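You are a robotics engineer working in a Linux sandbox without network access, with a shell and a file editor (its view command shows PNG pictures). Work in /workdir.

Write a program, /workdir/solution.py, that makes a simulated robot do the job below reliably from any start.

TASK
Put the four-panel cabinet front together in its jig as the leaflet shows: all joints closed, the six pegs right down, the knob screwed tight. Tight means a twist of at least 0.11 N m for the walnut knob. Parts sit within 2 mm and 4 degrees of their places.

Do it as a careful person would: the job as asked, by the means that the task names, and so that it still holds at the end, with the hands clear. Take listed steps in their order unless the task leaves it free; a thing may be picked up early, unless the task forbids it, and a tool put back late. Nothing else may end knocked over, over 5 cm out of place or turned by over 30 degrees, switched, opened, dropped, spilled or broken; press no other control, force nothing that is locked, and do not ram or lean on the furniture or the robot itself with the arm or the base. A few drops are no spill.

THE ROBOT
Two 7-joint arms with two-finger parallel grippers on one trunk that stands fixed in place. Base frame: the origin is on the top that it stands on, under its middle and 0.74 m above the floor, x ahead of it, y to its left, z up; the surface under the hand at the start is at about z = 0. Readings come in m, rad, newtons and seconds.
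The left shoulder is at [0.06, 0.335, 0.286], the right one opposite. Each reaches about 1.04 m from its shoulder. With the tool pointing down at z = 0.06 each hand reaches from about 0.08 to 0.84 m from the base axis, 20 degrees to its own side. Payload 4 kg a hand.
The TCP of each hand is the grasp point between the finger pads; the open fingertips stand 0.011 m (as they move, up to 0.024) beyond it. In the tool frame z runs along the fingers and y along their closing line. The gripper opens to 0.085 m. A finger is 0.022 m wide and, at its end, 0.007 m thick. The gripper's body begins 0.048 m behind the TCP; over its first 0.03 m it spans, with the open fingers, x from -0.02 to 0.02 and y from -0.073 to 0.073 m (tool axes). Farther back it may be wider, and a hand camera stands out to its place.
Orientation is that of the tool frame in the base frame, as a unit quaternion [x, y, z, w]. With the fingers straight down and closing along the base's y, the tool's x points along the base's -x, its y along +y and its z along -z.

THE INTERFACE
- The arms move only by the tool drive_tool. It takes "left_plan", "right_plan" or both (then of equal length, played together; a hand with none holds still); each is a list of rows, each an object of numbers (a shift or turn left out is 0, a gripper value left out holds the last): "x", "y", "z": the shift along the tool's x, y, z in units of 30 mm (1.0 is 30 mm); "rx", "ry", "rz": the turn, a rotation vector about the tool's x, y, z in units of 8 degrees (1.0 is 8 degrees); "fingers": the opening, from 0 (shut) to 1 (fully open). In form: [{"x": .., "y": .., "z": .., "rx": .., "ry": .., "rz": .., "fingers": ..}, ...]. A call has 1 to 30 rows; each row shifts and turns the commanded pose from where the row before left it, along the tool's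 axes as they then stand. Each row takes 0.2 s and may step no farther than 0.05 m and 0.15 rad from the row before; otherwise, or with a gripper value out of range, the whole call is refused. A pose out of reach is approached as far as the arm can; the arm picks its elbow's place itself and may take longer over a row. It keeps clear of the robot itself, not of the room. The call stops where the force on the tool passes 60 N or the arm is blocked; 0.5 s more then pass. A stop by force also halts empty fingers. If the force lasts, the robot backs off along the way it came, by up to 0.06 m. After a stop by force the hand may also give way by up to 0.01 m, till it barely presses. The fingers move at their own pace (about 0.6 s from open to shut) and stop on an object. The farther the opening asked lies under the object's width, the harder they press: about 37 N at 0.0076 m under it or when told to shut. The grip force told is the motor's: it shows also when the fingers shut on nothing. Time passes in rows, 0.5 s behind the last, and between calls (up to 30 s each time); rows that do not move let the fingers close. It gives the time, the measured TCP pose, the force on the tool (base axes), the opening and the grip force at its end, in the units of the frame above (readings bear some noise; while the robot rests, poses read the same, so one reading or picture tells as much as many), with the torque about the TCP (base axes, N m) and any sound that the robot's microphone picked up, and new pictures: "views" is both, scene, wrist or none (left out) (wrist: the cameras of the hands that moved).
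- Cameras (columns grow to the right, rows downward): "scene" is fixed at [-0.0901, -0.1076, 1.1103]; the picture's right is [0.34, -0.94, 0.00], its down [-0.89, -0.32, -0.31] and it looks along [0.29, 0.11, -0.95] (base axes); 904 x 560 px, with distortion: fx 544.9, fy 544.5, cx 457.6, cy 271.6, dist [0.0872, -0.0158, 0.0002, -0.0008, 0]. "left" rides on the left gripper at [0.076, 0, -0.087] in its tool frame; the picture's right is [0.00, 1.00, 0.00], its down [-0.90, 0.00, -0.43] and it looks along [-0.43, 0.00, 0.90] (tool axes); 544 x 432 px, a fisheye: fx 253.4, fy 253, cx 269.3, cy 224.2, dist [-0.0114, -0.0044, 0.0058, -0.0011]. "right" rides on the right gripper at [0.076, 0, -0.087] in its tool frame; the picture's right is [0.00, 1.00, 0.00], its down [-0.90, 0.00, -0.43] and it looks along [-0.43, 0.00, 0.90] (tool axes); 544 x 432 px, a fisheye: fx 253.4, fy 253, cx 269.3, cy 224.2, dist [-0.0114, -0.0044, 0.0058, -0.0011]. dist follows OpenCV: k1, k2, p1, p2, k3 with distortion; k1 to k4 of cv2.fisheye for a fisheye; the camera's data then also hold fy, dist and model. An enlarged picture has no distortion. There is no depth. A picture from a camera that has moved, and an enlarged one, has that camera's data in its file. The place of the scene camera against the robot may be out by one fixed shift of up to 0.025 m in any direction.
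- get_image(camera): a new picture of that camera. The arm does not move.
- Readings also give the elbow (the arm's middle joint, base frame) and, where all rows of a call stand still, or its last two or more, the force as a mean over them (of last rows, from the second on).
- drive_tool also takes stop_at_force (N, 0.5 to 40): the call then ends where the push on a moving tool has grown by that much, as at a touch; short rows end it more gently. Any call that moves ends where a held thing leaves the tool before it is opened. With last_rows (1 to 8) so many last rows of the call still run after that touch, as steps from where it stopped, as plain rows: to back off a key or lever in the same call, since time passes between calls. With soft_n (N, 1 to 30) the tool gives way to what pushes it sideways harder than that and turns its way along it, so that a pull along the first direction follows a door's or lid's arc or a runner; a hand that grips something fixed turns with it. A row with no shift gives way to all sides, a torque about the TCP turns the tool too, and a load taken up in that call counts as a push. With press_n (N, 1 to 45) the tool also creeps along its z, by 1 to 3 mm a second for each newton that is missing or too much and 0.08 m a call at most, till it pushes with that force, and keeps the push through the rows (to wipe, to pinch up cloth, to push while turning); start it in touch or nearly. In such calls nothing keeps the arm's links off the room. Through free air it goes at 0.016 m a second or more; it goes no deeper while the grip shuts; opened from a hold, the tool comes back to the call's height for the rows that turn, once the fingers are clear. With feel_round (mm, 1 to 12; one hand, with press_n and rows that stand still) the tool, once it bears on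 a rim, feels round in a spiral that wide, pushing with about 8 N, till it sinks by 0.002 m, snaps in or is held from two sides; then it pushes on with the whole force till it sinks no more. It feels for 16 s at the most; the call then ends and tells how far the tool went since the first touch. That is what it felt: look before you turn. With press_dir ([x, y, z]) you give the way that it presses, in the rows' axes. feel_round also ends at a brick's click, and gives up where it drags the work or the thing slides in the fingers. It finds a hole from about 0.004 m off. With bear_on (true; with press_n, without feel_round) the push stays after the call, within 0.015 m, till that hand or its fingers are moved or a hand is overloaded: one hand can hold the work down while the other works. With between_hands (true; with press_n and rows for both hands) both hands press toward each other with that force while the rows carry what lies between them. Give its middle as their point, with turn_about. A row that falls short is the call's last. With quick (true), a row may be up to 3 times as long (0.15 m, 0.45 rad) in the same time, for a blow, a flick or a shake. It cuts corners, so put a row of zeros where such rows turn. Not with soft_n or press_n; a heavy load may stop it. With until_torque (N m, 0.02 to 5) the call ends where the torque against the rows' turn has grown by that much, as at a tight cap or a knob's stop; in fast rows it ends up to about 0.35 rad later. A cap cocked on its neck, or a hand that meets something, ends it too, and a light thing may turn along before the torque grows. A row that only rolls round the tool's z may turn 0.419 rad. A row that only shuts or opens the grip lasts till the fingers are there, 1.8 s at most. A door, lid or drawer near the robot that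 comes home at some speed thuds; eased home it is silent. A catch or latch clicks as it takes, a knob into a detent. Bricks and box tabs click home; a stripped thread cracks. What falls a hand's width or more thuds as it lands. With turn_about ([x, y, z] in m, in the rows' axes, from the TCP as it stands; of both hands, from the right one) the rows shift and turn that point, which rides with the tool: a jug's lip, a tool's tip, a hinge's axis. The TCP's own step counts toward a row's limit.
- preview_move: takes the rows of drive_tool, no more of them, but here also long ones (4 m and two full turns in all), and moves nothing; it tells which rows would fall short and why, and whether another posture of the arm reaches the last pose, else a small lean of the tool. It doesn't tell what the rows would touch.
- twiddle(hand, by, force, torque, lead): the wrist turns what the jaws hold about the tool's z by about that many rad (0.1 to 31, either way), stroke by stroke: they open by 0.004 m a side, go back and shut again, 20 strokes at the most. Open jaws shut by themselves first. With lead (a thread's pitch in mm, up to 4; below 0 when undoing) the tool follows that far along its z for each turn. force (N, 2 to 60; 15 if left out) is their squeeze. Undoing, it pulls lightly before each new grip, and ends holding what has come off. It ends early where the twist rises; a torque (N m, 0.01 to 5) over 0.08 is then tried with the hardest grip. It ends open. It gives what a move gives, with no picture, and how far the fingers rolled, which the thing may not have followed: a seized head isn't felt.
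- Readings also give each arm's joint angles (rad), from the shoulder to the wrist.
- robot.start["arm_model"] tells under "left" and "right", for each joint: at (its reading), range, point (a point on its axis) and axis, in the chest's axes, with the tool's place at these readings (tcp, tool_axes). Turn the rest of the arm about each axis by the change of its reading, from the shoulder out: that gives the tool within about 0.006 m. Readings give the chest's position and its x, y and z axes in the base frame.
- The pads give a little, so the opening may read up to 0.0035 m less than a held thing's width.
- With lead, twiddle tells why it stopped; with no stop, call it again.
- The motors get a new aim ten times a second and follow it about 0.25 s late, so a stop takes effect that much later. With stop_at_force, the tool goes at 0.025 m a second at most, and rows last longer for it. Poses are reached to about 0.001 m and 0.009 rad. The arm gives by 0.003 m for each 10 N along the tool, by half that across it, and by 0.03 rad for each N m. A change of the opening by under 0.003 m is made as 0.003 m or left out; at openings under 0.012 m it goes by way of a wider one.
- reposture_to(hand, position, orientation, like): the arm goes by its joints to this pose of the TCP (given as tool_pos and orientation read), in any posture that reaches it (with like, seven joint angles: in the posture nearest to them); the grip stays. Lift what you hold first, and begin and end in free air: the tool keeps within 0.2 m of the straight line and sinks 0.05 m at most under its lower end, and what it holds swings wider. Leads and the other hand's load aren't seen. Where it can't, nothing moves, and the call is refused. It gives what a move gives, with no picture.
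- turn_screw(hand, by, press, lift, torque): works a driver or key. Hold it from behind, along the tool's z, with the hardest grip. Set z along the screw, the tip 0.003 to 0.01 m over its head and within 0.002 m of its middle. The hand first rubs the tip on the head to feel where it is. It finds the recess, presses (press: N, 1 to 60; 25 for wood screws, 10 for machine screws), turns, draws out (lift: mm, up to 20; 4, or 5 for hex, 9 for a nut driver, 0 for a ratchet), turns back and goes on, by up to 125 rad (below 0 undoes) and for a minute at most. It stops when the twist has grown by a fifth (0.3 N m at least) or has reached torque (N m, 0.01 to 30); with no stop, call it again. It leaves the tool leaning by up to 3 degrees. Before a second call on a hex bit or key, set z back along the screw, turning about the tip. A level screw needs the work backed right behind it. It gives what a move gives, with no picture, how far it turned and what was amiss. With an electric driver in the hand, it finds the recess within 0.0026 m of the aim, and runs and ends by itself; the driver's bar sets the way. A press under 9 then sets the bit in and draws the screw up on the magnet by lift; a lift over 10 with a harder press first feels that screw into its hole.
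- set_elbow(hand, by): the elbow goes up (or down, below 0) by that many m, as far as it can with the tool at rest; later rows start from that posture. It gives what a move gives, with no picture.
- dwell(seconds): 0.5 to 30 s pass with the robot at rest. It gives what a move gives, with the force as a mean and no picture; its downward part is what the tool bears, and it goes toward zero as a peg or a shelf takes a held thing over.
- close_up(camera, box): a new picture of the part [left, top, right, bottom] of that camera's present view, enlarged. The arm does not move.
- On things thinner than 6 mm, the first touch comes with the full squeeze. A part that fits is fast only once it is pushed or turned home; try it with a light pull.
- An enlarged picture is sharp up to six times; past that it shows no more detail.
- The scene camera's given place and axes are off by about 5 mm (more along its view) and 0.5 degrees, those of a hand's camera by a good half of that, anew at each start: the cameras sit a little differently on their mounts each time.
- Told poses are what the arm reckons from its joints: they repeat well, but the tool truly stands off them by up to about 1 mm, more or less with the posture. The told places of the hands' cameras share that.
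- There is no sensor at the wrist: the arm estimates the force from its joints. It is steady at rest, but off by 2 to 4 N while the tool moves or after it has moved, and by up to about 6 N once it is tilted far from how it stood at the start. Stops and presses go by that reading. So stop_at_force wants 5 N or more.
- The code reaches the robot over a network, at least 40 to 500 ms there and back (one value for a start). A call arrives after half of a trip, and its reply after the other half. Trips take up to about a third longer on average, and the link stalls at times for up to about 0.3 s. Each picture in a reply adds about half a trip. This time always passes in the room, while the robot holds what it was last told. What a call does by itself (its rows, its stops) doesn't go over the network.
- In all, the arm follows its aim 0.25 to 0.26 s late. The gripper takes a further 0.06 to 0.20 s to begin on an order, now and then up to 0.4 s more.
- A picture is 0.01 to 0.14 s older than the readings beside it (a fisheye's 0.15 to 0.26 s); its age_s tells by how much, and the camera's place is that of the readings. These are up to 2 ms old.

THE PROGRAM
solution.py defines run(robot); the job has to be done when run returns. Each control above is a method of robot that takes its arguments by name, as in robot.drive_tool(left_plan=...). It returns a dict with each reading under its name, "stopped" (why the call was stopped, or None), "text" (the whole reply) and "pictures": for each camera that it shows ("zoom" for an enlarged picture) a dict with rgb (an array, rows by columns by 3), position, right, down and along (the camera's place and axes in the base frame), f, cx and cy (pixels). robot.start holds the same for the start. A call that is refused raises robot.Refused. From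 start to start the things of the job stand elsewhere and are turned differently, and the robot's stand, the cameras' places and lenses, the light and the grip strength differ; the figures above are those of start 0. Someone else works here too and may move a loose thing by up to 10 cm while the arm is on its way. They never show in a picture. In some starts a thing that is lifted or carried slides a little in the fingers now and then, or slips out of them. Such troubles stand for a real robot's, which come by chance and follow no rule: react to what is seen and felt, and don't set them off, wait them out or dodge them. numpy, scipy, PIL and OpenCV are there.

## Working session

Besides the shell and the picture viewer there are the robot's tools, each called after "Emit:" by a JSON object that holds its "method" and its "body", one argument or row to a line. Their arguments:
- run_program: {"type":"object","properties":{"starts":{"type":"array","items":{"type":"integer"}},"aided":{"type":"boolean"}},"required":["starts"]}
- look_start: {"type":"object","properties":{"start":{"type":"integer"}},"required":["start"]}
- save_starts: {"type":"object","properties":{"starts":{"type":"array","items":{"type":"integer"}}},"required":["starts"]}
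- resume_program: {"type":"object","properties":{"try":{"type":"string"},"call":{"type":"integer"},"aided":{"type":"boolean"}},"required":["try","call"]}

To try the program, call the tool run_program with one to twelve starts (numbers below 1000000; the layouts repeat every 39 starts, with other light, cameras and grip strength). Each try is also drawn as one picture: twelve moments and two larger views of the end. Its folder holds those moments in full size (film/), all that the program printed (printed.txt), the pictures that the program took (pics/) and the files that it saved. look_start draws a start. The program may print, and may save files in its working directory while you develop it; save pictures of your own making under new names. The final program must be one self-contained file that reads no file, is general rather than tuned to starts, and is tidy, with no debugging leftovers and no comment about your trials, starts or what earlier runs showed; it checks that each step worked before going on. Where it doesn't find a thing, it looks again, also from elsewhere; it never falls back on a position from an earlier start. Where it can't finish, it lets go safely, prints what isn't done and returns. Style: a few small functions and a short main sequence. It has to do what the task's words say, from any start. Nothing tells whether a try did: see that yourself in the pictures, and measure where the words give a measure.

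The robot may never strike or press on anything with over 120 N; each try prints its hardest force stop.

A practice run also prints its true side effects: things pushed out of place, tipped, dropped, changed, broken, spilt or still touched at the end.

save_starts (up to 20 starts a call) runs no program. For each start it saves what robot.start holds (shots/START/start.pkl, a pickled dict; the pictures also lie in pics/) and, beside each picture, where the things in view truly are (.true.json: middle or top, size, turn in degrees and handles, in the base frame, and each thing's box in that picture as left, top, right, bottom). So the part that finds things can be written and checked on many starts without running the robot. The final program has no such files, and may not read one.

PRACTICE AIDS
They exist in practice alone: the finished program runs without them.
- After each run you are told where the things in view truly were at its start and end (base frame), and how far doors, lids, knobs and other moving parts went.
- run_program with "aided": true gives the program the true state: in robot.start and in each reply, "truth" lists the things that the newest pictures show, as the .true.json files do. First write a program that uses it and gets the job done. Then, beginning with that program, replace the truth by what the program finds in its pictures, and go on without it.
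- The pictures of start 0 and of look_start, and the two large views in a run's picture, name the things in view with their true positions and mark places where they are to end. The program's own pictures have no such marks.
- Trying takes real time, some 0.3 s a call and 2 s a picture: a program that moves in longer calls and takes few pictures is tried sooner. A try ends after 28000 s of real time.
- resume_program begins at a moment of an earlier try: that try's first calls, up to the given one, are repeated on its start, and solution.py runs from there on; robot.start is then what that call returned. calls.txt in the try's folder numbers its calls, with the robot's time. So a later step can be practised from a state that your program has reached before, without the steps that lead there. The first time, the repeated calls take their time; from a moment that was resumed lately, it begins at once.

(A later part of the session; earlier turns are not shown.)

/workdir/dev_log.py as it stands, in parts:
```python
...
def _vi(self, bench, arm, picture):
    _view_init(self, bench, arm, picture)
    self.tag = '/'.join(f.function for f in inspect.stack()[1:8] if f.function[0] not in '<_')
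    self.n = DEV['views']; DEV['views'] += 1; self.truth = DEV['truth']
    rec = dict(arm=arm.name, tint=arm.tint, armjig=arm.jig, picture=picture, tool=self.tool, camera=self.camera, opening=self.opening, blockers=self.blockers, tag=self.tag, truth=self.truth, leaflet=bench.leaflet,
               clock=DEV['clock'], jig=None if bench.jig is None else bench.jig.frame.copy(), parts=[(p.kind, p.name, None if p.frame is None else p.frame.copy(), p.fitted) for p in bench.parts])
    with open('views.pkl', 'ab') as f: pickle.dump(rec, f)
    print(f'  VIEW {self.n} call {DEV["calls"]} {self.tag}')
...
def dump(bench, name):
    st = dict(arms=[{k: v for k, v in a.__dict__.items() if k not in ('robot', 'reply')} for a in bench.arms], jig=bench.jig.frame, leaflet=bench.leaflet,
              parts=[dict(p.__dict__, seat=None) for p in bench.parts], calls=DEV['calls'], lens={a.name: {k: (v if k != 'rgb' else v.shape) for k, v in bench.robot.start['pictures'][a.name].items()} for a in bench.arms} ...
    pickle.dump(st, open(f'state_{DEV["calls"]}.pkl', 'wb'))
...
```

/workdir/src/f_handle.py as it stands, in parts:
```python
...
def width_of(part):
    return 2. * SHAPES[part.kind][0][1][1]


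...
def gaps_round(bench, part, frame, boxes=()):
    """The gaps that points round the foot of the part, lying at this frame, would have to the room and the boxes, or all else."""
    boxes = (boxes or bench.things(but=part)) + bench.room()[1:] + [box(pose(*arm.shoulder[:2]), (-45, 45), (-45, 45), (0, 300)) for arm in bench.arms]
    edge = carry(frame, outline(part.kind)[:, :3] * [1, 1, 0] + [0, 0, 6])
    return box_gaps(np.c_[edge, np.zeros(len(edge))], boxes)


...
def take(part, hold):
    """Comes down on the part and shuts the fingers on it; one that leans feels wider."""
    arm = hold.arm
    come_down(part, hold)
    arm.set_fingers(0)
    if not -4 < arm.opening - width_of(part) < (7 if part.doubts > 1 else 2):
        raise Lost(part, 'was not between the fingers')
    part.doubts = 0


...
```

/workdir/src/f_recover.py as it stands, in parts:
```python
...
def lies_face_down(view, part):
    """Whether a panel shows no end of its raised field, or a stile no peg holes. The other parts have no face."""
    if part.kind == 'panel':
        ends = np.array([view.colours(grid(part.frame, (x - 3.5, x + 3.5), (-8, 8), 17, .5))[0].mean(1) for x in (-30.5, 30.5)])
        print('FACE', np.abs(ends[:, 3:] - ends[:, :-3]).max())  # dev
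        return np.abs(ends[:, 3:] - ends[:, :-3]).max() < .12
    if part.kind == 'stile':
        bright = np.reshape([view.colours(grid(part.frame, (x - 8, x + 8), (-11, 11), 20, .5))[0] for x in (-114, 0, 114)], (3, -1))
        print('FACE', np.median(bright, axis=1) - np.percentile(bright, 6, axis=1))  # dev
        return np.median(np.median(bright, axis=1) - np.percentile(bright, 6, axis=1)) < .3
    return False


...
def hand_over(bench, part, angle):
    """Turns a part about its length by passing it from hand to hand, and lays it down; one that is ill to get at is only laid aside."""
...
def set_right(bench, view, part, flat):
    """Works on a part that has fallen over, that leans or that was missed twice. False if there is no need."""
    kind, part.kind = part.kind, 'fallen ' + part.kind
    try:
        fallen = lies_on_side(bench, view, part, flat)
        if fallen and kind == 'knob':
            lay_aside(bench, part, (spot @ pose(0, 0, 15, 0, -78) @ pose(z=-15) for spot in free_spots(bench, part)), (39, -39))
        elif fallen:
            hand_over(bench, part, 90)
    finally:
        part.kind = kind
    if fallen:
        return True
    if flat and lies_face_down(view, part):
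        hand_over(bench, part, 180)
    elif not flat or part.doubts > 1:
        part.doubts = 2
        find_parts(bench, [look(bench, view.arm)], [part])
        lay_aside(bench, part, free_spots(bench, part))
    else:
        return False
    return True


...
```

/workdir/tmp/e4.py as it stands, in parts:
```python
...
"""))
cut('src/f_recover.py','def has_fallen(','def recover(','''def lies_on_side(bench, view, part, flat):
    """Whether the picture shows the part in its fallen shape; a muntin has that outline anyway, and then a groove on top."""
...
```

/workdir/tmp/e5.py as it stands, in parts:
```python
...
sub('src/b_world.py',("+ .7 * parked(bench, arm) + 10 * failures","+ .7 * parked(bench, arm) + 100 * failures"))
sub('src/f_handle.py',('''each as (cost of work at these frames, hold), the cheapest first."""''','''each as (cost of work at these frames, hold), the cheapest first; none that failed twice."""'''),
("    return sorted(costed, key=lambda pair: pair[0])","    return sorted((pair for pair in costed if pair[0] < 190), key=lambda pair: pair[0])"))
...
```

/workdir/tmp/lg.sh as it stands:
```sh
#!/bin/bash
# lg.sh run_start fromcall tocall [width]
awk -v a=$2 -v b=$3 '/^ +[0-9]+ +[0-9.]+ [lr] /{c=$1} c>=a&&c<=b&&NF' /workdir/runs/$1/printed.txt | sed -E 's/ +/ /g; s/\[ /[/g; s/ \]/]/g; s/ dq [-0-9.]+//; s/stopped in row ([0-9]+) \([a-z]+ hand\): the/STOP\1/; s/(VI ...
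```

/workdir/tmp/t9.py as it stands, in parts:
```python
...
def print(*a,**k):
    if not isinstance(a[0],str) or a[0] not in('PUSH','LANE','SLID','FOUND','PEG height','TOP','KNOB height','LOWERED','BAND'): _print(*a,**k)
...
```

```bash
cd /workdir && sed -i 's/parts=\[(p.kind, p.name, None/parts=[(p.kind[:], p.name, None/; s/dict(p.__dict__, seat=None)/dict(p.__dict__, seat=None, kind=p.kind[:])/' dev_log.py && python3 -c "
class F(str): pass
print(type(F('ab')[:]))"; tmp/lg.sh 018_start112 100 260 150 | grep  'MEASURE\|SET RIGHT\|again\|DROPPED\|FACE\|take_over\|withdraw\|STOP\|feel set_down' | head -70
```

```text
<class 'str'>
 MEASURE v30 stile True moved [0.02 9.29] -1.4 jig [181.59 64.27] 84.5 | knob stile off [-0.98 1.29] 0.6 z [0.0, 0.028] tilt 0
 111 303.1 r move take_over n40 to [392. -96.7 260.] err [0.4 -0.9 0.] [3. -6. 3.] w 85.2 F [1.6 0.4 -2.5] 
 113 309.2 r feel take_over n17 to [392. -16.7 260.] err [0. 0.1 0.2] [0. 1. 4.] w 54.4 F [1.6 -0.4 -0.8] 
 115 314.1 l withdraw hand_over n 7 to [471.8 106.7 260.3] err [-0.59 -0.47 0.05] [1. -2. -1.] w 42.4 F [0.7 -2.8 -2.4] 
 119 332.1 r feel set_down n 5 to [571.9 -465.5 26.7] err [0.54 -0.89 5.1] [12. -14. 3.] w 32.0 F [-1.7 3.2 8.1] 
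DROPPED BY HANDS stile 180
the stile was turned on purpose; trying again
 MEASURE v32 stile False moved [0. 0.] 0.0 jig [282.34 -401.29] 45.8 | knob stile off [3. 1.] 1.0 z [-0.008, 0.031] tilt 178
 MEASURE v32 fallen stile False moved [0. 0.] 0.0 jig [282.34 -401.29] 45.8 | knob stile off [3. 1.] 1.0 z [-0.008, 0.031] tilt 178
 MEASURE v34 stile False moved [0. 0.] 0.0 jig [282.34 -398.29] 45.8 | knob stile off [3. 4.] 1.0 z [-0.008, 0.031] tilt 178
 134 369.5 r feel set_down n 5 to [235.2 -490.1 28.5] err [0.02 0.58 -0.38] [2. -4. -1.] w 32.0 F [0.6 3.1 -0.2] 
SET RIGHT stile
 MEASURE v36 stile False moved [0. 0.] 0.0 jig [-80.76 -436.33] 133.8 | knob stile off [-3. 6.] 0.0 z [-0.008, 0.031] tilt 178
 MEASURE v36 fallen stile False moved [0. 0.] 0.0 jig [-80.76 -436.33] 133.8 | knob stile off [-3. 6.] 0.0 z [-0.008, 0.031] tilt 178
 MEASURE v38 stile False moved [0. 0.] 0.0 jig [-77.77 -442.34] 133.8 | knob stile off [0. 0.] 0.0 z [-0.008, 0.031] tilt 178
 148 400.5 r feel set_down n 5 to [235.2 -490.1 28.5] err [-0.08 0.18 0.12] [3. 2. 1.] w 32.0 F [2.8 3.1 -1.1] 
SET RIGHT stile
 MEASURE v40 stile False moved [0. 0.] 0.0 jig [-83.76 -436.32] 135.8 | knob stile off [-3. 4.] 1.0 z [-0.008, 0.031] tilt 178
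 MEASURE v40 fallen stile False moved [0. 0.] 0.0 jig [-83.76 -436.32] 135.8 | knob stile off [-3. 4.] 1.0 z [-0.008, 0.031] tilt 178
 MEASURE v42 stile False moved [0. 0.] 0.0 jig [-80.77 -439.33] 135.8 | knob stile off [0. 1.] 1.0 z [-0.008, 0.031] tilt 178
 163 436.6 r feel set_down n 5 to [235.2 -490.1 28.5] err [-0.18 0.68 0.12] [-5. -2. 4.] w 32.0 F [1. 1.9 0.1] 
SET RIGHT stile
 MEASURE v44 stile False moved [0. 0.] 0.0 jig [-80.76 -436.33] 133.8 | knob stile off [-1. 5.] 0.0 z [-0.008, 0.031] tilt 178
 MEASURE v44 fallen stile False moved [0. 0.] 0.0 jig [-80.76 -436.33] 133.8 | knob stile off [-1. 5.] 0.0 z [-0.008, 0.031] tilt 178
 MEASURE v46 stile False moved [0. 0.] 0.0 jig [-80.77 -439.33] 133.8 | knob stile off [-1. 2.] 0.0 z [-0.008, 0.031] tilt 178
 177 467.0 r feel set_down n 5 to [235.2 -490.1 28.5] err [0.32 0.18 0.82] [0. 1. 1.] w 32.0 F [1.3 1.8 -0.6] 
SET RIGHT stile
 MEASURE v48 stile False moved [0. 0.] 0.0 jig [-83.76 -436.32] 135.8 | knob stile off [-5. 6.] 1.0 z [-0.008, 0.031] tilt 178
 MEASURE v48 fallen stile False moved [0. 0.] 0.0 jig [-83.76 -436.32] 135.8 | knob stile off [-5. 6.] 1.0 z [-0.008, 0.031] tilt 178
 MEASURE v50 stile False moved [0. 0.] 0.0 jig [-80.77 -439.33] 135.8 | knob stile off [-2. 3.] 1.0 z [-0.008, 0.031] tilt 178
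 192 501.9 r feel set_down n 5 to [235.2 -490.1 28.5] err [-0.08 -0.02 0.42] [-2. 2. -0.] w 32.0 F [1. 2.3 -1.7] 
SET RIGHT stile
the stile does not lie right; trying again
 MEASURE v52 stile False moved [0. 0.] 0.0 jig [-80.77 -439.33] 133.8 | knob stile off [-3. 3.] -1.0 z [-0.008, 0.031] tilt 178
 MEASURE v52 fallen stile False moved [0. 0.] 0.0 jig [-80.77 -439.33] 133.8 | knob stile off [-3. 3.] -1.0 z [-0.008, 0.031] tilt 178
 MEASURE v54 stile False moved [0. 0.] 0.0 jig [-77.77 -442.34] 133.8 | knob stile off [0. 0.] -1.0 z [-0.008, 0.031] tilt 178
 206 532.8 r feel set_down n 5 to [235.2 -490.1 28.5] err [0.82 -0.32 0.62] [4. -1. 1.] w 32.0 F [-0.1 3.6 3.5] 
SET RIGHT stile
 MEASURE v56 stile False moved [0. 0.] 0.0 jig [-83.76 -436.32] 135.8 | knob stile off [-4. 4.] 1.0 z [-0.008, 0.031] tilt 178
 MEASURE v56 fallen stile False moved [0. 0.] 0.0 jig [-83.76 -436.32] 135.8 | knob stile off [-4. 4.] 1.0 z [-0.008, 0.031] tilt 178
 MEASURE v58 stile False moved [0. 0.] 0.0 jig [-83.76 -436.32] 135.8 | knob stile off [-4. 4.] 1.0 z [-0.008, 0.031] tilt 178
 222 569.7 r feel set_down n 5 to [235.2 -490.1 28.5] err [0.12 0.38 -0.18] [-2. -0. -3.] w 32.0 F [0.5 0.2 -2.1] 
SET RIGHT stile
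 MEASURE v60 stile False moved [0. 0.] 0.0 jig [-80.77 -439.33] 133.8 | knob stile off [-4. 5.] 0.0 z [-0.008, 0.031] tilt 178
 MEASURE v60 fallen stile False moved [0. 0.] 0.0 jig [-80.77 -439.33] 133.8 | knob stile off [-4. 5.] 0.0 z [-0.008, 0.031] tilt 178
 MEASURE v62 stile False moved [0. 0.] 0.0 jig [-77.77 -442.34] 133.8 | knob stile off [-1. 2.] 0.0 z [-0.008, 0.031] tilt 178
 234 597.0 r go bring n 5 to [248. -503.5 126.9] err [-0.24 -0.36 0.73] [-4. -5. 1.] w 0.0 F [-0.5 2.2 -2.4] STOP5 held thing left the tool;
the stile slipped out of the fingers; trying again
 MEASURE v64 stile True moved [4.16 -3.63] 0.2 jig [-49.58 -428.04] 144.1 | knob stile off [1.16 0.37] 0.2 z [0.0, 0.028] tilt 0
FACE [1.95 2.24 2.13]
 MEASURE v65 stile True moved [-0.45 0.57] 0.0 jig [-50.03 -427.47] 144.1 | knob stile off [0.71 0.94] 0.2 z [0.0, 0.028] tilt 0
 MEASURE v66 stile True moved [-0.59 -0.55] 0.8 jig [-82.53 253.13] 12.7 | plain stile off [-0.59 0.45] -0.2 z [0.0, 0.02] tilt 0
 MEASURE v67 rail True moved [-0.88 -3.35] -0.3 jig [-13.48 379.14] 23.5 | end rail off [-0.88 -1.35] -0.3 z [0.0, 0.02] tilt 0
 MEASURE v68 rail True moved [0.71 -0.01] 2.0 jig [179.84 276.97] 177.8 | end rail off [-2.29 1.99] 180.0 z [0.0, 0.02] tilt 0
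 MEASURE v69 rail True moved [0.62 -1.82] 0.2 jig [180.46 275.14] 178.0 | end rail off [-1.67 0.16] -179.9 z [0.0, 0.02] tilt 0
 MEASURE v70 stile plain stile True moved [-1.06 -1.23] 0.2 jig [-83.59 251.91] -167.1 | plain stile off [-1.66 -0.77] -179.9 z [0.0, 0.02] tilt 0
 259 653.7 l feel set_down n 5 to [380.7 -81.1 40.5] err [-0.09 -0.9 1.43] [12. -6. -0.] w 32.0 F [2.4 0.1 3.5] 
```

```bash
cd /workdir && cat > tmp/e6.py <<'EOF'
import sys;sys.path.insert(0,'tmp');from sub import *
sub('src/f_handle.py',("""; one that leans feels wider.""","""; one that may lean can be of another width."""),
("""    if not -4 < arm.opening - width_of(part) < (7 if part.doubts > 1 else 2):
""","""    less, more = (width_of(part) / 2, 7) if part.doubts > 1 else (4, 2)
    if not -less < arm.opening - width_of(part) < more:
"""))
sub('src/f_recover.py',("(x - 8, x + 8), (-11, 11), 20","(x - 11, x + 11), (-11, 11), 20"),("bright, 6, axis=1","bright, 5, axis=1"),
("""    if flat and lies_face_down(view, part):
        hand_over(bench, part, 180)
    elif not flat or part.doubts > 1:
        part.doubts = 2
""","""    part.doubts += not flat
    propped = kind == 'stile' and gaps_round(bench, part, part.frame).min() > 5  # by its stud, if it is not flat
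    if (flat or propped) and lies_face_down(view, part):
        hand_over(bench, part, 180)
    elif part.doubts > 1:
"""))
EOF
python3 tmp/e6.py; tmp/lg.sh 018_start2 95 190 150 | grep  'MEASURE\|SET RIGHT\|again\|DROPPED\|FACE\|STOP' | head -24; grep -n 'DROPPED ON PURPOSE peg' runs/018_start2/printed.txt; tmp/lg.sh 018_start2 503 535 170 | tail -42
```

```text
 MEASURE v30 stile True moved [0.51 -0.55] -1.3 jig [193.43 301.21] 0.6 | knob stile off [0.51 0.45] 179.7 z [0.0, 0.028] tilt 0
DROPPED BY HANDS stile 180
the stile was turned on purpose; trying again
 MEASURE v32 stile False moved [0. 0.] 0.0 jig [279.71 -322.27] 44.0 | knob stile off [0. 0.] 179.0 z [-0.008, 0.031] tilt 178
 MEASURE v32 fallen stile False moved [0. 0.] 0.0 jig [279.71 -322.27] 44.0 | knob stile off [0. 0.] 179.0 z [-0.008, 0.031] tilt 178
 MEASURE v34 stile True moved [2.56 3.11] 0.4 jig [279.27 -322.16] 44.4 | knob stile off [-0.44 0.11] 179.4 z [-0.008, 0.031] tilt 178
SET RIGHT stile
 MEASURE v36 stile False moved [0. 0.] 0.0 jig [279.7 -361.27] 134.0 | knob stile off [1. -1.] -1.0 z [-0.008, 0.031] tilt 178
 MEASURE v36 fallen stile False moved [0. 0.] 0.0 jig [279.7 -361.27] 134.0 | knob stile off [1. -1.] -1.0 z [-0.008, 0.031] tilt 178
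 MEASURE v38 stile True moved [1.93 -2.17] 0.5 jig [278.62 -360.44] 134.5 | knob stile off [-0.07 -0.17] -0.5 z [-0.008, 0.031] tilt 178
DROPPED ON PURPOSE stile [591.1 -477.4 126.4]
the stile slipped out of the fingers; trying again
 MEASURE v40 stile False moved [0. 0.] 0.0 jig [276.69 -373.27] 178.0 | knob stile off [-2. -3.] -2.0 z [0.0, 0.032] tilt 90
 MEASURE v40 fallen stile True moved [1.29 -0.57] 2.1 jig [277.99 -373.84] -179.9 | knob stile off [-0.71 -3.57] 0.1 z [0.0, 0.032] tilt 90
 MEASURE v41 fallen stile True moved [0. -0.75] -0.1 jig [277.99 -374.58] 180.0 | knob stile off [-0.71 -4.31] -0.0 z [0.0, 0.032] tilt 90
 168 388.0 l feel set_down n 5 to [391. 314.2 26.7] err [0.47 -0.8 6.4] [1. -4. 0.] w 31.6 F [-2.1 -0.1 1.3] STOP5 force on the tool changed 
SET RIGHT stile
 MEASURE v43 stile False moved [0. 0.] 0.0 jig [78.98 442.8] 90.0 | knob stile off [-1. 2.] 0.0 z [-0.008, 0.031] tilt 178
 MEASURE v43 fallen stile False moved [0. 0.] 0.0 jig [78.98 442.8] 90.0 | knob stile off [-1. 2.] 0.0 z [-0.008, 0.031] tilt 178
 MEASURE v45 stile True moved [1.27 0.9] -0.2 jig [80.24 443.7] 89.8 | knob stile off [0.27 2.9] -0.2 z [-0.008, 0.031] tilt 178
 180 410.3 l go bring n 5 to [391.3 345.9 126.7] err [-0.77 -0.3 -1.5] [-1. -1. -2.] w 0.0 F [-0.6 -1.7 -1.7] STOP5 held thing left the tool; 
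the stile slipped out of the fingers; trying again
 MEASURE v47 stile False moved [0. 0.] 0.0 jig [75.98 442.8] 84.0 | knob stile off [-1. -1.] 0.0 z [0.0, 0.032] tilt 90
 MEASURE v47 fallen stile True moved [-3.64 1.69] -0.2 jig [72.33 444.49] 83.8 | knob stile off [-4.64 0.69] -0.2 z [0.0, 0.032] tilt 90
632:DROPPED ON PURPOSE peg [ 437.3 -226.6  161.5]
 VIEW 94 find_pegs
 MEASURE v94 peg True moved [-2.4 0.9] 0.0 jig [97.28 -405.81] 90.0 | draw peg off [-0.4 -34.6] -180.0 z [0.008, 0.05] tilt 0
 MEASURE v94 peg True moved [-2.2 0.5] 0.0 jig [97.49 -371.21] 90.0 | draw peg off [-0.2 0.] -180.0 z [0.008, 0.05] tilt 0
 MEASURE v94 peg True moved [-2.4 0.5] 0.0 jig [97.3 -336.21] 90.0 | draw peg off [-0.4 0.] -180.0 z [0.008, 0.05] tilt 0
 MEASURE v94 peg True moved [-2.2 0.2] 0.0 jig [97.52 -301.51] 90.0 | draw peg off [-0.2 -0.3] -180.0 z [0.008, 0.05] tilt 0
 MEASURE v94 peg False moved [0. 0.] 0.0 jig [99.73 -266.71] 90.0 | draw peg off [2. 34.5] -180.0 z [0.008, 0.05] tilt 0
 MEASURE v94 peg False moved [0. 0.] 0.0 jig [99.74 -231.71] 90.0 | draw peg off [2. 69.5] -180.0 z [0.008, 0.05] tilt 0
 510 1068.4 r move travel n 4 to [371.3 -264.7 205.] err [-0.01 -0.2 -0.] [-2. -1. -2.] w 85.0 F [-0.7 1.8 0.4] 
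 VIEW 95 look_at
PATCH 150 297
 512 1070.7 r move travel n 5 to [370.9 -240.5 202.] err [0.15 0.19 -0.5] [-2. -0. 4.] w 85.0 F [-0.7 0.7 1.2] 
 VIEW 96 look_at
PATCH 45 249
RECT (447.0509033203125, -240.99227905273438) 40.305084228515625 6.363960266113281 45.0
 514 1078.8 r REPOSTURE [0.5 0.17 0.26 2.05 -0.05 0.93 -0.21] -> [0.64 1.14 0.5 0.87 -0.08 1.91 -2.59] got [0.65 1.14 0.54 0.88 -0.1 1.9 -2.58] 
 515 1079.6 r move travel n 1 to [501.7 -186.4 132.5] err [-0.38 0.36 0.37] [-1. 7. -4.] w 85.0 F [-1.6 -0.2 2.9] 
 VIEW 97 check_place
 MEASURE v97 fallen peg True moved [0.28 1.74] 2.0 jig [136.11 -141.47] 47.0 | draw peg off [0.33 1.75] 90.0 z [0.027, 0.037] tilt 90
 517 1081.5 r come_down take n 2 to [464.3 -221. 80.2] err [-0.53 -0.19 0.39] [-3. -3. 3.] w 29.6 F [0.1 0. 2.3] 
 518 1083.4 r feel come_down n 6 to [464.3 -221. 54.2] err [0.27 1.01 -0.31] [-4. -2. 1.] w 29.6 F [-0.1 -0.7 3.] 
 519 1084.6 r fingers 0.0 err [0.27 0.91 -0.31] w 8.2 F [-0.1 -0.6 3.2] 
 520 1086.3 r go bring n 5 to [500. -182.7 132.5] err [-0.22 0.44 0.37] [-3. -1. 0.] w 8.2 F [-0.6 -2.2 1.5] 
 521 1092.4 r move travel n26 to [417.8 -24.3 138.3] err [0.29 0.43 -0.06] [-1. 3. 0.] w 8.2 F [0.2 -1.5 3.6] 
 VIEW 98 bring_over
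FOUND [-1.3 -0.4 0.]
 523 1094.0 r go lower_ont n 3 to [416.5 -77.1 85.9] err [0.29 0.15 0.17] [-1. 3. -1.] w 8.2 F [0.8 0.3 2.7] 
 524 1098.5 r feel lower_ont n19 to [416.5 -77.1 58.9] err [0.49 0.85 2.77] [-8. 3. -3.] w 8.2 F [1. -1. 12.5] 
LOWERED 1.7682227322508552
 525 1101.1 r let_go set_peg n 4 to [416.5 -24.7 137.3] err [-0.01 -0.57 0.04] [5. -1. -3.] w 84.6 F [0.8 -1.2 3.6] 
 526 1104.2 r move travel n12 to [416.5 -98.3 197.6] err [0.09 0.56 -0.03] [0. -0. -2.] w 84.6 F [-1.4 1.4 0.] 
 VIEW 99 press_down
 528 1106.0 r come_down press_dow n 2 to [416.5 -98.3 123.6] err [0.19 0.06 -0.03] [-3. 3. 0.] w 0.0 F [-0.1 2.4 -1.2] 
 529 1107.9 r feel come_down n 6 to [416.5 -98.3 97.6] err [0.39 0.36 0.07] [-3. 3. 0.] w 0.0 F [0.1 2.6 2.6] 
 530 1111.7 r feel press_dow n17 to [416.5 -98.3 65.6] err [1.49 1.06 14.17] [0. -0. 0.] w 0.0 F [0.1 1. 1.8] STOP16 force on the tool change
TOP peg 0.17182679972803783
 531 1113.7 r let_go press_dow n 4 to [418. -97.2 179.8] err [-1.3 -1. -0.1] [-1. 2. -0.] w 85.0 F [-1.4 1.3 1.1] 
STEP drive_peg call 531 clock 1113.7
 532 1116.6 r move travel n10 to [408.8 -399.3 158.9] err [-0.7 -0.3 -0.45] [-2. -6. 0.] w 85.0 F [-1.4 -0.4 1.1] 
 VIEW 100 check_place
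 MEASURE v100 peg True moved [0. 0.] 0.0 jig [97.52 -301.51] 90.0 | draw peg off [-0.2 -0.3] -180.0 z [0.008, 0.05] tilt 0
 534 1118.5 r come_down take n 2 to [408.8 -399.3 84.9] err [0. 1. -0.15] [0. -2. 2.] w 18.3 F [0.1 0.5 -0.4] 
 535 1120.3 r feel come_down n 6 to [408.8 -399.3 58.9] err [0. 0.3 -0.15] [-0. -2. 2.] w 18.3 F [-1.4 1.7 2.1] 
```

```bash
cd /workdir; ls; ls src; wc -l src/*.py; cat mk.sh
```

```text
__pycache__
dev_log.py
dev_x.py
mk.sh
pics
runs
shots
solution.py
src
start0
tmp
a_motion.py
b_world.py
c_view.py
d_find.py
e_measure.py
f_handle.py
f_recover.py
g_assemble.py
h_fasten.py
z_main.py
  262 src/a_motion.py
  189 src/b_world.py
  113 src/c_view.py
  160 src/d_find.py
  196 src/e_measure.py
  272 src/f_handle.py
  149 src/f_recover.py
  149 src/g_assemble.py
   98 src/h_fasten.py
   71 src/z_main.py
 1659 total
#!/bin/bash
# mk.sh [dev files...]; with none, the final program
cd /workdir
if [ $# = 0 ]; then cat src/*.py | grep -v '  # dev$' > solution.py; else cat src/*.py "$@" > solution.py; fi
python3 -m py_compile solution.py && wc -l solution.py; date
```

```bash
cd /workdir; cat src/a_motion.py src/b_world.py
```

```text
"""Puts the four-panel cabinet front together in its jig.

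Lengths are in millimetres, turns of poses in degrees, joint angles in radians, poses are 4 x 4 matrices.
A part's frame lies on its underside, with x along it and y towards its grooved side.
The jig's frame lies on the bench amid its four screws, with x towards the fence.
"""
import contextlib
import functools
import itertools
from dataclasses import dataclass, field

import cv2
import numpy as np
from numpy.linalg import inv, norm
from scipy.optimize import least_squares
from scipy.spatial.transform import Rotation


class Trouble(Exception):
    """A step could not be done, or did not come out right."""


class NoWay(Trouble):
    """An arm has no clear way to a pose that it could work in."""


class Lost(Trouble):
    """A part is not where it was thought to be."""

    def __init__(self, part, sign):
        super().__init__(f'the {part.name or part.kind} {sign}')
        self.part = part


# ---------------------------------------------------------------- geometry

def pose(x=0., y=0., z=0., yaw=0., tilt=0.):
    """A frame at x, y, z, turned about the vertical and then tilted about its own y axis."""
    a, b = np.radians([yaw, tilt])
    ca, sa, cb, sb = np.cos(a), np.sin(a), np.cos(b), np.sin(b)
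    return np.array([[ca * cb, -sa, ca * sb, x], [sa * cb, ca, sa * sb, y], [-sb, 0, cb, z], [0, 0, 0, 1]])


def rigid(shift, turn):
    """A pose from a shift and a rotation vector."""
    frame = pose(*shift)
    frame[:3, :3] = cv2.Rodrigues(np.array(turn, float))[0]
    return frame


def between(a, b):
    """The shift and the rotation vector that lead from pose a to pose b, in a's axes."""
    return (b[:3, 3] - a[:3, 3]) @ a[:3, :3], cv2.Rodrigues(a[:3, :3].T @ b[:3, :3])[0].ravel()


def carry(frame, points):
    """Points given in a frame, as seen from outside it."""
    return np.asarray(points, float) @ frame[:3, :3].T + frame[:3, 3]


def yaw_of(frame):
    return np.degrees(np.arctan2(-frame[0, 1], frame[1, 1]))


def wrapped(angle, period=360.):
    return (angle + period / 2) % period - period / 2


def straight(start, *stations, step=40.):
    """Poses, one for each row of a move, along straight lines from start through the stations."""
    poses = []
    for a, b in zip((start,) + stations, stations):
        shift, turn = between(a, b)
        count = int(max(norm(shift) / step, norm(turn) / 0.13)) + 1
        poses += [a @ rigid(shift * i / count, turn * i / count) for i in range(1, count + 1)]
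    return poses


def box(frame, x, y, z):
    """A box as (middle frame, half sizes), from its spans in a frame."""
    spans = np.array([x, y, z], float)
    return frame @ pose(*spans.mean(1)), np.ptp(spans, axis=1) / 2


def box_gaps(balls, boxes):
    """The gap between each ball (x, y, z, radius) and the box nearest to it."""
    frames, halves = (np.array(column) for column in zip(*boxes))
    local = np.abs((balls[None, :, :3] - frames[:, None, :3, 3]) @ frames[:, :3, :3])
    return norm(np.maximum(local - halves[:, None], 0), axis=2).min(0) - balls[:, 3]


def ball_gap(a, b):
    """The least gap between two sets of balls."""
    a, b = a[..., :, None, :], b[..., None, :, :]
    return (norm(a[..., :3] - b[..., :3], axis=-1) - a[..., 3] - b[..., 3]).min()


# ---------------------------------------------------------------- one arm

def finger_reach(opening):
    """How far the fingertips stand beyond the TCP; the fingers swing on links of 57 mm."""
    return np.sqrt(57 ** 2 - ((opening - 13) / 2) ** 2) - 33


def hand_balls(opening):
    """Balls that cover fingers, gripper, cameras and wrist, in the tool frame."""
    tip, y = finger_reach(opening), opening / 2
    finger = [(x * (11 - r), y + r, tip - back, r) for x in (-1, 0, 1) for back, r in ((4, 4), (12, 5.5), (20, 6))]
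    finger += [(0, y + 7, tip - 36, 12), (0, y + 10, tip - 52, 17), (0, 30 + y / 2, -63, 23)]
    palm = [(0, 0, -72, 28), (78, 0, -105, 28), (52, -25, -168, 32), (52, 25, -168, 32)]
    wrist = [(0, 0, -back, 43) for back in (110, 160, 210, 260)]
    return np.array(finger + [(x, -y, z, r) for x, y, z, r in finger] + palm + wrist, float)


class Arm:
    """One arm's kinematics, its commanded pose and its latest readings."""

    MARGINS = np.array([.15, .15, .15, .115, .15, .13, .15])
    LINK_BALLS = [(1, 0, 60), (1, 80, 52), (2, 170, 48), (2, 260, 48), (2, 340, 50), (3, 420, 60),
                  (3, 500, 48), (4, 580, 44), (4, 660, 44), (5, 735, 52)]

    def __init__(self, robot, name):
        self.robot, self.name, self.side = robot, name, 1 if name == 'left' else -1
        model = robot.start['arm_model'][name]
        chest = pose(*np.multiply(robot.start['chest position'], 1000))
        chest[:3, :3] = np.transpose(robot.start['chest axes'])
        tool = pose(*np.multiply(model['tcp'], 1000))
        tool[:3, :3] = Rotation.from_matrix(np.transpose(model['tool_axes'])).as_matrix()
        self.set_axes(model['axis'] @ chest[:3, :3].T, carry(chest, np.multiply(model['point'], 1000)))
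        upright = self.frames(-np.array(model['at']))
        self.set_axes(*self.moved_axes(upright))
        self.tool_upright = upright[-1] @ chest @ tool
        self.limits = np.array(model['range']) + self.MARGINS[:, None] * [1, -1]
        self.shoulder = np.r_[self.points[0, :2], self.points[1, 2]]
        self.column = np.array([(*self.shoulder[:2], z, 48) for z in np.arange(0, 260, 30)])
        self.read(robot.start)
        self.aim, self.load, self.mount = self.measured, [], MOUNT
        self.jig, self.tint, self.mishaps = None, 0., []

    def set_axes(self, axes, points):
        self.axes, self.points = axes / norm(axes, axis=1, keepdims=True), points
        self.twists = np.zeros((7, 4, 4))
        self.twists[:, :3, :3] = np.cross(np.eye(3), self.axes[:, None])
        self.twists[:, :3, 3] = np.cross(points, self.axes)

    def moved_axes(self, frames):
        turns = frames[:, :3, :3]
        return (turns @ self.axes[..., None])[..., 0], (turns @ self.points[..., None])[..., 0] + frames[:, :3, 3]

    def frames(self, joints):
        """How far each link has moved from where it is when the arm stands upright."""
        q = joints[:, None, None]
        steps = np.eye(4) + np.sin(q) * self.twists + (1 - np.cos(q)) * (self.twists @ self.twists)
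        return np.array(list(itertools.accumulate(steps, np.matmul)))

    def tool(self, joints):
        return self.frames(joints)[-1] @ self.tool_upright

    def balls(self, joints, opening=85., load=()):
        """Balls round the links, then round the hand and a load."""
        frames = self.frames(joints)
        links = [(*carry(frames[i], self.shoulder + [0, 0, up]), r) for i, up, r in self.LINK_BALLS]
        hand = np.vstack([hand_balls(opening), *load])
        return np.vstack([links, np.c_[carry(frames[-1] @ self.tool_upright, hand[:, :3]), hand[:, 3]]])

    def solve(self, joints, target):
        """The posture that the least joint motion leads to at the target, or None."""
        for _ in range(8):
            frames = self.frames(joints)
            tool = frames[-1] @ self.tool_upright
            shift, turn = between(tool, target)
            if norm(shift) < .5 and norm(turn) < .003:
                inside = np.all((self.limits[:, 0] < joints) & (joints < self.limits[:, 1]))
                return joints if inside else None
            axes, points = self.moved_axes(frames)
            jacobian = np.c_[np.cross(axes, tool[:3, 3] - points) / 1000, axes]
            error = np.r_[tool[:3, :3] @ shift / 1000, tool[:3, :3] @ turn]
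            joints = joints + jacobian @ np.linalg.solve(jacobian.T @ jacobian + 1e-5 * np.eye(6), error)
        return None

    def follow(self, joints, poses):
        """The postures that drive_tool goes through along the poses, or None if it cannot."""
        path = [joints]
        for target in poses:
            path.append(self.solve(path[-1], target))
            if path[-1] is None or np.abs(path[-1] - path[-2]).max() > .45:
                return None
        return path

    def postures(self, target):
        """Postures that reach the target, the one with the highest elbow first."""
        upper, fore, hand = np.diff([*self.points[[1, 3, 5], 2], self.tool_upright[2, 3]])
        line = carry(target, [0, 0, -hand]) - self.shoulder
        bend = (line @ line - upper ** 2 - fore ** 2) / (2 * upper * fore)
        if not np.cos(self.limits[3, 1]) < bend < .97:
            return
        bend, sense = np.arccos(bend), np.sign(self.axes[:, 2])
        for swivel in (0, .5, -.5, 1., -1.):
            x, y, z = fore * np.sin(bend) * np.cos(swivel), fore * np.sin(bend) * np.sin(swivel), upper + fore * np.cos(bend)
            out = np.sqrt(max(line[:2] @ line[:2] - y * y, 1))
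            joints = np.array([np.arctan2(line[1], line[0]) - np.arctan2(y, out),
                               np.arctan2(out, line[2]) - np.arctan2(x, z), swivel, bend, 0, 0, 0])
            joints[[0, 2]] *= sense[[0, 2]]
            rest = self.frames(joints)[3, :3, :3].T @ target[:3, :3] @ self.tool_upright[:3, :3].T
            roll = wrapped(np.arctan2(rest[1, 2], rest[0, 2]), np.pi)
            rest = pose(yaw=-np.degrees(roll))[:3, :3] @ rest
            joints[4:] = roll * sense[4], np.arctan2(rest[0, 2], rest[2, 2]), np.arctan2(rest[1, 0], rest[1, 1]) * sense[6]
            joints = self.solve(joints, target)
            if joints is not None:
                yield joints

    def read(self, reply):
        self.reply = reply
        self.joints = np.array(reply[self.name + '_joint angles'])
        self.opening = 1000 * reply[self.name + '_width']
        self.force = np.array(reply[self.name + '_force'])
        self.measured = pose(*np.multiply(reply[self.name + '_tool_pos'], 1000))
        self.measured[:3, :3] = Rotation.from_quat(reply[self.name + '_orientation']).as_matrix()

    def order(self, control, **arguments):
        """Gives the robot an order and takes in its readings. True if nothing stopped the arm."""
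        try:
            self.read(getattr(self.robot, control)(**arguments))
        except self.robot.Refused as refusal:
            raise Trouble(f'the {self.name} arm refused an order: {refusal}')
        if self.reply['stopped']:
            self.aim = self.measured
        return not self.reply['stopped']

    def drive(self, poses, *openings, **options):
        """Plays the poses as rows, the first of them with the openings. True if nothing stopped the arm."""
        steps = [between(a, b) for a, b in zip([self.aim] + poses, poses)]
        rows = [dict(zip(('x', 'y', 'z', 'rx', 'ry', 'rz'), np.r_[shift / 30, np.degrees(turn) / 8].tolist())) for shift, turn in steps]
        for row, opening in zip(rows, openings):
            row['fingers'] = float(np.clip(opening / 85, 0, 1))
        if not all(self.order('drive_tool', **{self.name + '_plan': rows[i:i + 30]}, **options) for i in range(0, len(rows), 30)):
            return False
        # Rows are steps, so errors of the aim add up; where the hand ends in free air, its reading corrects them.
        shift, turn = between(poses[-1], self.measured)
        share = 0 if options else 1 if norm(shift) > 1.5 or norm(turn) > .012 else .4
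        self.aim = poses[-1] @ rigid(share * shift, share * turn)
        return True

    def set_fingers(self, opening):
        self.order('drive_tool', **{self.name + '_plan': [{'fingers': float(opening / 85)}]})

    def feel(self, *stations, force=12, step=5.):
        """Goes slowly through the stations; False if something pushed back harder than the force before the end."""
        return self.drive(straight(self.aim, *stations, step=step), stop_at_force=force)

    def reposture(self, joints, splits=2):
        """Goes by the joints into a posture, in halves if the robot finds no way at one go."""
        target = self.tool(joints)
        try:
            arrived = self.order('reposture_to', hand=self.name, position=(target[:3, 3] / 1000).tolist(), like=joints.tolist(),
                                 orientation=Rotation.from_matrix(target[:3, :3]).as_quat().tolist())
        except Trouble:
            if not splits:
                raise
            return self.reposture((self.joints + joints) / 2, splits - 1) and self.reposture(joints, splits - 1)
        self.aim = self.measured
        return arrived


# ---------------------------------------------------------------- the things and the room

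BOARD, PEG_FOOT = 12., 14.
SHAPES = {
    'stile': [((-138, 138), (-16, 16), (0, 20))],
    'rail': [((-53, 53), (-16, 16), (0, 20)), ((-73, 73), (-9, 9), (6, 14))],
    'muntin': [((-40.8, 40.8), (-11, 11), (0, 20)), ((-46.5, 46.5), (-5, 5), (6, 14))],
    'panel': [((-46.3, 46.3), (-26.25, 26.25), (6.3, 14)), ((-30.5, 30.5), (-11, 11), (0, 19))],
    'knob': [((-14, 14), (-14, 14), (0, 29.5))],
    'fallen knob': [((0, 14), (-14, 14), (0, 28)), ((-15, 0), (-8.5, 8.5), (0, 22))],
    'peg': [((-4, 4), (-4, 4), (0, 42))],
    'fallen peg': [((-21, 21), (-4, 4), (0, 6))],
    'rack': [((-104.5, 104.5), (-20, 20), (0, 24))],
    'jig': [((-86.5, 147), (-157.5, 157.5), (0, BOARD)), ((126, 147), (-157.5, 157.5), (0, 29)),
            ((101, 126), (138.5, 157.5), (0, 22)), ((101, 126), (-157.5, -138.5), (0, 22)),
            ((6, 47.5), (130.4, 162), (0, 22)), ((6, 47.5), (-162, -130.4), (0, 22))],
}
SHAPES.update({'fallen ' + kind: [(x, np.subtract(z, 10), np.add(y, SHAPES[kind][0][1][1])) for x, y, z in SHAPES[kind]]
               for kind in ('stile', 'rail', 'muntin')})
HOLES = {'stile': [(-114, 5, 20), (0, 5, 20), (114, 5, 20)], 'rail': [(-64, 0, 14), (64, 0, 14)]}
ROUND = ('knob', 'peg')
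TILTS = (0, 12, -12, 25, -25, 40, -40, 52, -52)
STUD = (-57, -3, 20)
MEETING = (420, 0, 260)
SCREWS = np.array([(x, y, 12.7) for x in (-76.4, 76.4) for y in (-146.8, 146.8)])
DOWN = pose(tilt=180)
OVERHEAD = [box(pose(), (-2000, 2000), (-2000, 2000), (0, 56))]


@dataclass(eq=False)
class Part:
    kind: str
    frame: np.ndarray = None
    name: str = ''
    seat: object = None  # the seat in whose lane it was set down
    fitted: bool = False
    doubts: int = 0  # how often it was missed since it was last in the fingers

    def boxes(self):
        stud = [box(self.frame @ pose(*STUD), (-3, 3), (-3, 3), (0, 8))] if self.name == 'knob stile' else []
        return [box(self.frame, *spans) for spans in SHAPES[self.kind]] + stud

    def corners(self):
        spans = zip(np.min(SHAPES[self.kind], (0, 2)), np.max(SHAPES[self.kind], (0, 2)))
        return carry(self.frame, list(itertools.product(*spans)))


@dataclass
class Bench:
    """All that is known of the workplace."""
    robot: object
    arms: list
    jig: Part = None
    leaflet: np.ndarray = None
    parts: list = field(default_factory=list)

    def other(self, arm):
        return self.arms[arm is self.arms[0]]

    def named(self, name):
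        return next(part for part in self.parts if name in (part.name, part.kind))

    def loose(self, *names):
        return [part for part in self.parts if not part.fitted and (part.name in names or part.kind in names)]

    def room(self):
        """Boxes for the bench top, the trunk, the walls and the leaflet's stand."""
        jig, far = self.jig.frame, 2000
        return [box(pose(), (-far, far), (-far, far), (-far, -1)), box(pose(), (-110, 46), (-46, 46), (0, 120)),
                box(pose(tilt=-15), (-200, 30), (-60, 60), (150, 1000)), box(jig, (-far, far), (-far, -598), (0, far)),
                box(jig, (425, far), (-far, far), (0, far)), box(self.leaflet, (-8, 335), (-214, 214), (-300, 0))]

    def things(self, but=None):
        return [b for part in [self.jig] + self.parts if part is not but and part.frame is not None for b in part.boxes()]


# ---------------------------------------------------------------- moving through free air

def rest_pose(bench, arm):
    """High up at the arm's own side, out of the other arm's way."""
    y = 560 if arm.side > 0 else min(bench.jig.frame[1, 3] - 420, -320)
    return pose(380, y, 400, 180 + np.degrees(np.arctan2(y - arm.shoulder[1], 320)), 25) @ DOWN


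def parked(bench, arm):
    return norm(between(arm.aim, rest_pose(bench, arm))[0]) < 30


def making_way(bench, arm):
    """Balls round an arm as it stands while the other one works, larger ones if its posture there is still open."""
    if parked(bench, arm):
        return arm.balls(arm.joints)
    return arm.balls(next(arm.postures(rest_pose(bench, arm)))) + [0, 0, 0, 40]


def clearances(bench, arm, path, opening, boxes, neighbour, load=()):
    """The room to spare, in all postures of a path, to the boxes, the other arm, the arm itself and the arms' columns."""
    balls = np.array([arm.balls(joints, opening, load) for joints in path])
    flat, hand = balls.reshape(-1, 4), balls[:, len(arm.LINK_BALLS):]
    guarded = hand + [0, 0, 0, 18] * (hand[..., 3:] > 10)
    return np.array([np.min(box_gaps(flat, bench.room() + boxes) - flat[:, 3] / 4), ball_gap(flat, neighbour) - 20,
                     ball_gap(hand, balls[:, :4]) - 8, ball_gap(flat, bench.other(arm).column) - 8,
                     ball_gap(guarded, np.vstack([arm.column for arm in bench.arms])) - 8])


def joint_line(a, b):
    return list(np.linspace(a, b, int(np.abs(b - a).max() / .04) + 2))


def thinned(start, poses):
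    """As few of the poses as rows of allowed length need."""
    kept = [start]
    for this, ahead in zip(poses, poses[1:]):
        shift, turn = between(kept[-1], ahead)
        if norm(shift) > 48 or norm(turn) > .145:
            kept.append(this)
    return kept[1:] + poses[-1:]


def ways(arm, start, goal):
    """Ways between two postures, each as the postures to go through, the most direct first."""
    yield [start, goal]
    yield [start, *(next(arm.postures(pose(z=90) @ arm.tool(q)), q) for q in (start, goal)), goal]
    for swing in np.random.default_rng(0).normal(size=(60, 7)) * np.linspace(.15, .6, 60)[:, None]:
        yield [start, np.clip((start + goal) / 2 + swing - [0, .2, 0, .1, 0, 0, 0], *arm.limits.T), goal]


def workable(bench, arm, joints, work, opening, boxes, neighbour):
    """Whether the arm, from this posture, can go straight through the poses of the work."""
    path = arm.follow(joints, straight(arm.tool(joints), *work, step=15))
    return (path is not None and clearances(bench, arm, path[:1], 85, OVERHEAD, neighbour).min() > 0
            and clearances(bench, arm, path, opening, boxes, neighbour).min() > 0)


def reachable(bench, arm, target, work=(), opening=85., boxes=OVERHEAD):
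    neighbour = making_way(bench, bench.other(arm))
    return any(workable(bench, arm, joints, work, opening, boxes, neighbour) for joints in arm.postures(target))


def move(bench, arm, target, work=(), opening=85., boxes=OVERHEAD):
    """Takes the hand to the target, into a posture from which the work can follow with that opening among the boxes."""
    other = bench.other(arm)
    neighbour, laden = (other.balls(other.joints, other.opening, load) for load in ((), other.load))
    width = arm.opening if arm.load else 85
    least = np.clip(clearances(bench, arm, [arm.joints], width, OVERHEAD, laden, arm.load) - 2, [-4, -15, -8, -8, -15], 0)

    def clear(path):
        return np.all(clearances(bench, arm, path, width, OVERHEAD, laden, arm.load) > least)

    if np.abs(arm.aim - target).max() < 4 and norm(between(arm.aim, target)[1]) < .03 and workable(bench, arm, arm.joints, work, opening, boxes, neighbour):
        return
    for goal in arm.postures(target):
        if not workable(bench, arm, goal, work, opening, boxes, neighbour):
            continue
        for way in ways(arm, arm.joints, goal):
            line = [joints for a, b in zip(way, way[1:]) for joints in joint_line(a, b)[1:]]
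            if not clear(line[::-2]):
                continue
            poses = thinned(arm.aim, [arm.tool(joints) for joints in line] + [target])
            path, fingers = arm.follow(arm.joints, poses), [] if arm.load else [85]
            if path and abs(path[-1][2] - goal[2]) < 1 and clear(path[1:]) and workable(bench, arm, path[-1], work, opening, boxes, neighbour):
                arrived = arm.drive(poses, *fingers)
            else:
                arrived = all(arm.reposture(joints) for joints in way[1:]) and arm.drive([target], *fingers)
            if not arrived:
                raise Trouble(f'the {arm.name} arm was stopped on its way: {arm.reply["stopped"]}')
            return
    raise NoWay(f'the {arm.name} arm has no clear way')


def park(bench, arm):
    if not parked(bench, arm):
        move(bench, arm, rest_pose(bench, arm))


def travel(bench, arm, target, *demands):
    """Like move, with the other arm making way first."""
    park(bench, bench.other(arm))
    move(bench, arm, target, *demands)


def awkwardness(bench, arm, tool):
    """A measure of how ill a pose suits an arm: far off, with a twisted wrist, only after a change of arms, or failed before."""
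    out = tool[:2, 3] - arm.shoulder[:2]
    twist = wrapped(yaw_of(tool) - 180 - np.degrees(np.arctan2(out[1], out[0])))
    failures = sum(np.all(np.abs(tool - failed) < [.1, .1, .1, 10]) for failed in arm.mishaps)
    return max(norm(out) - 450, 0) / 120 + (twist / 130) ** 2 + .7 * parked(bench, arm) + 100 * failures
```

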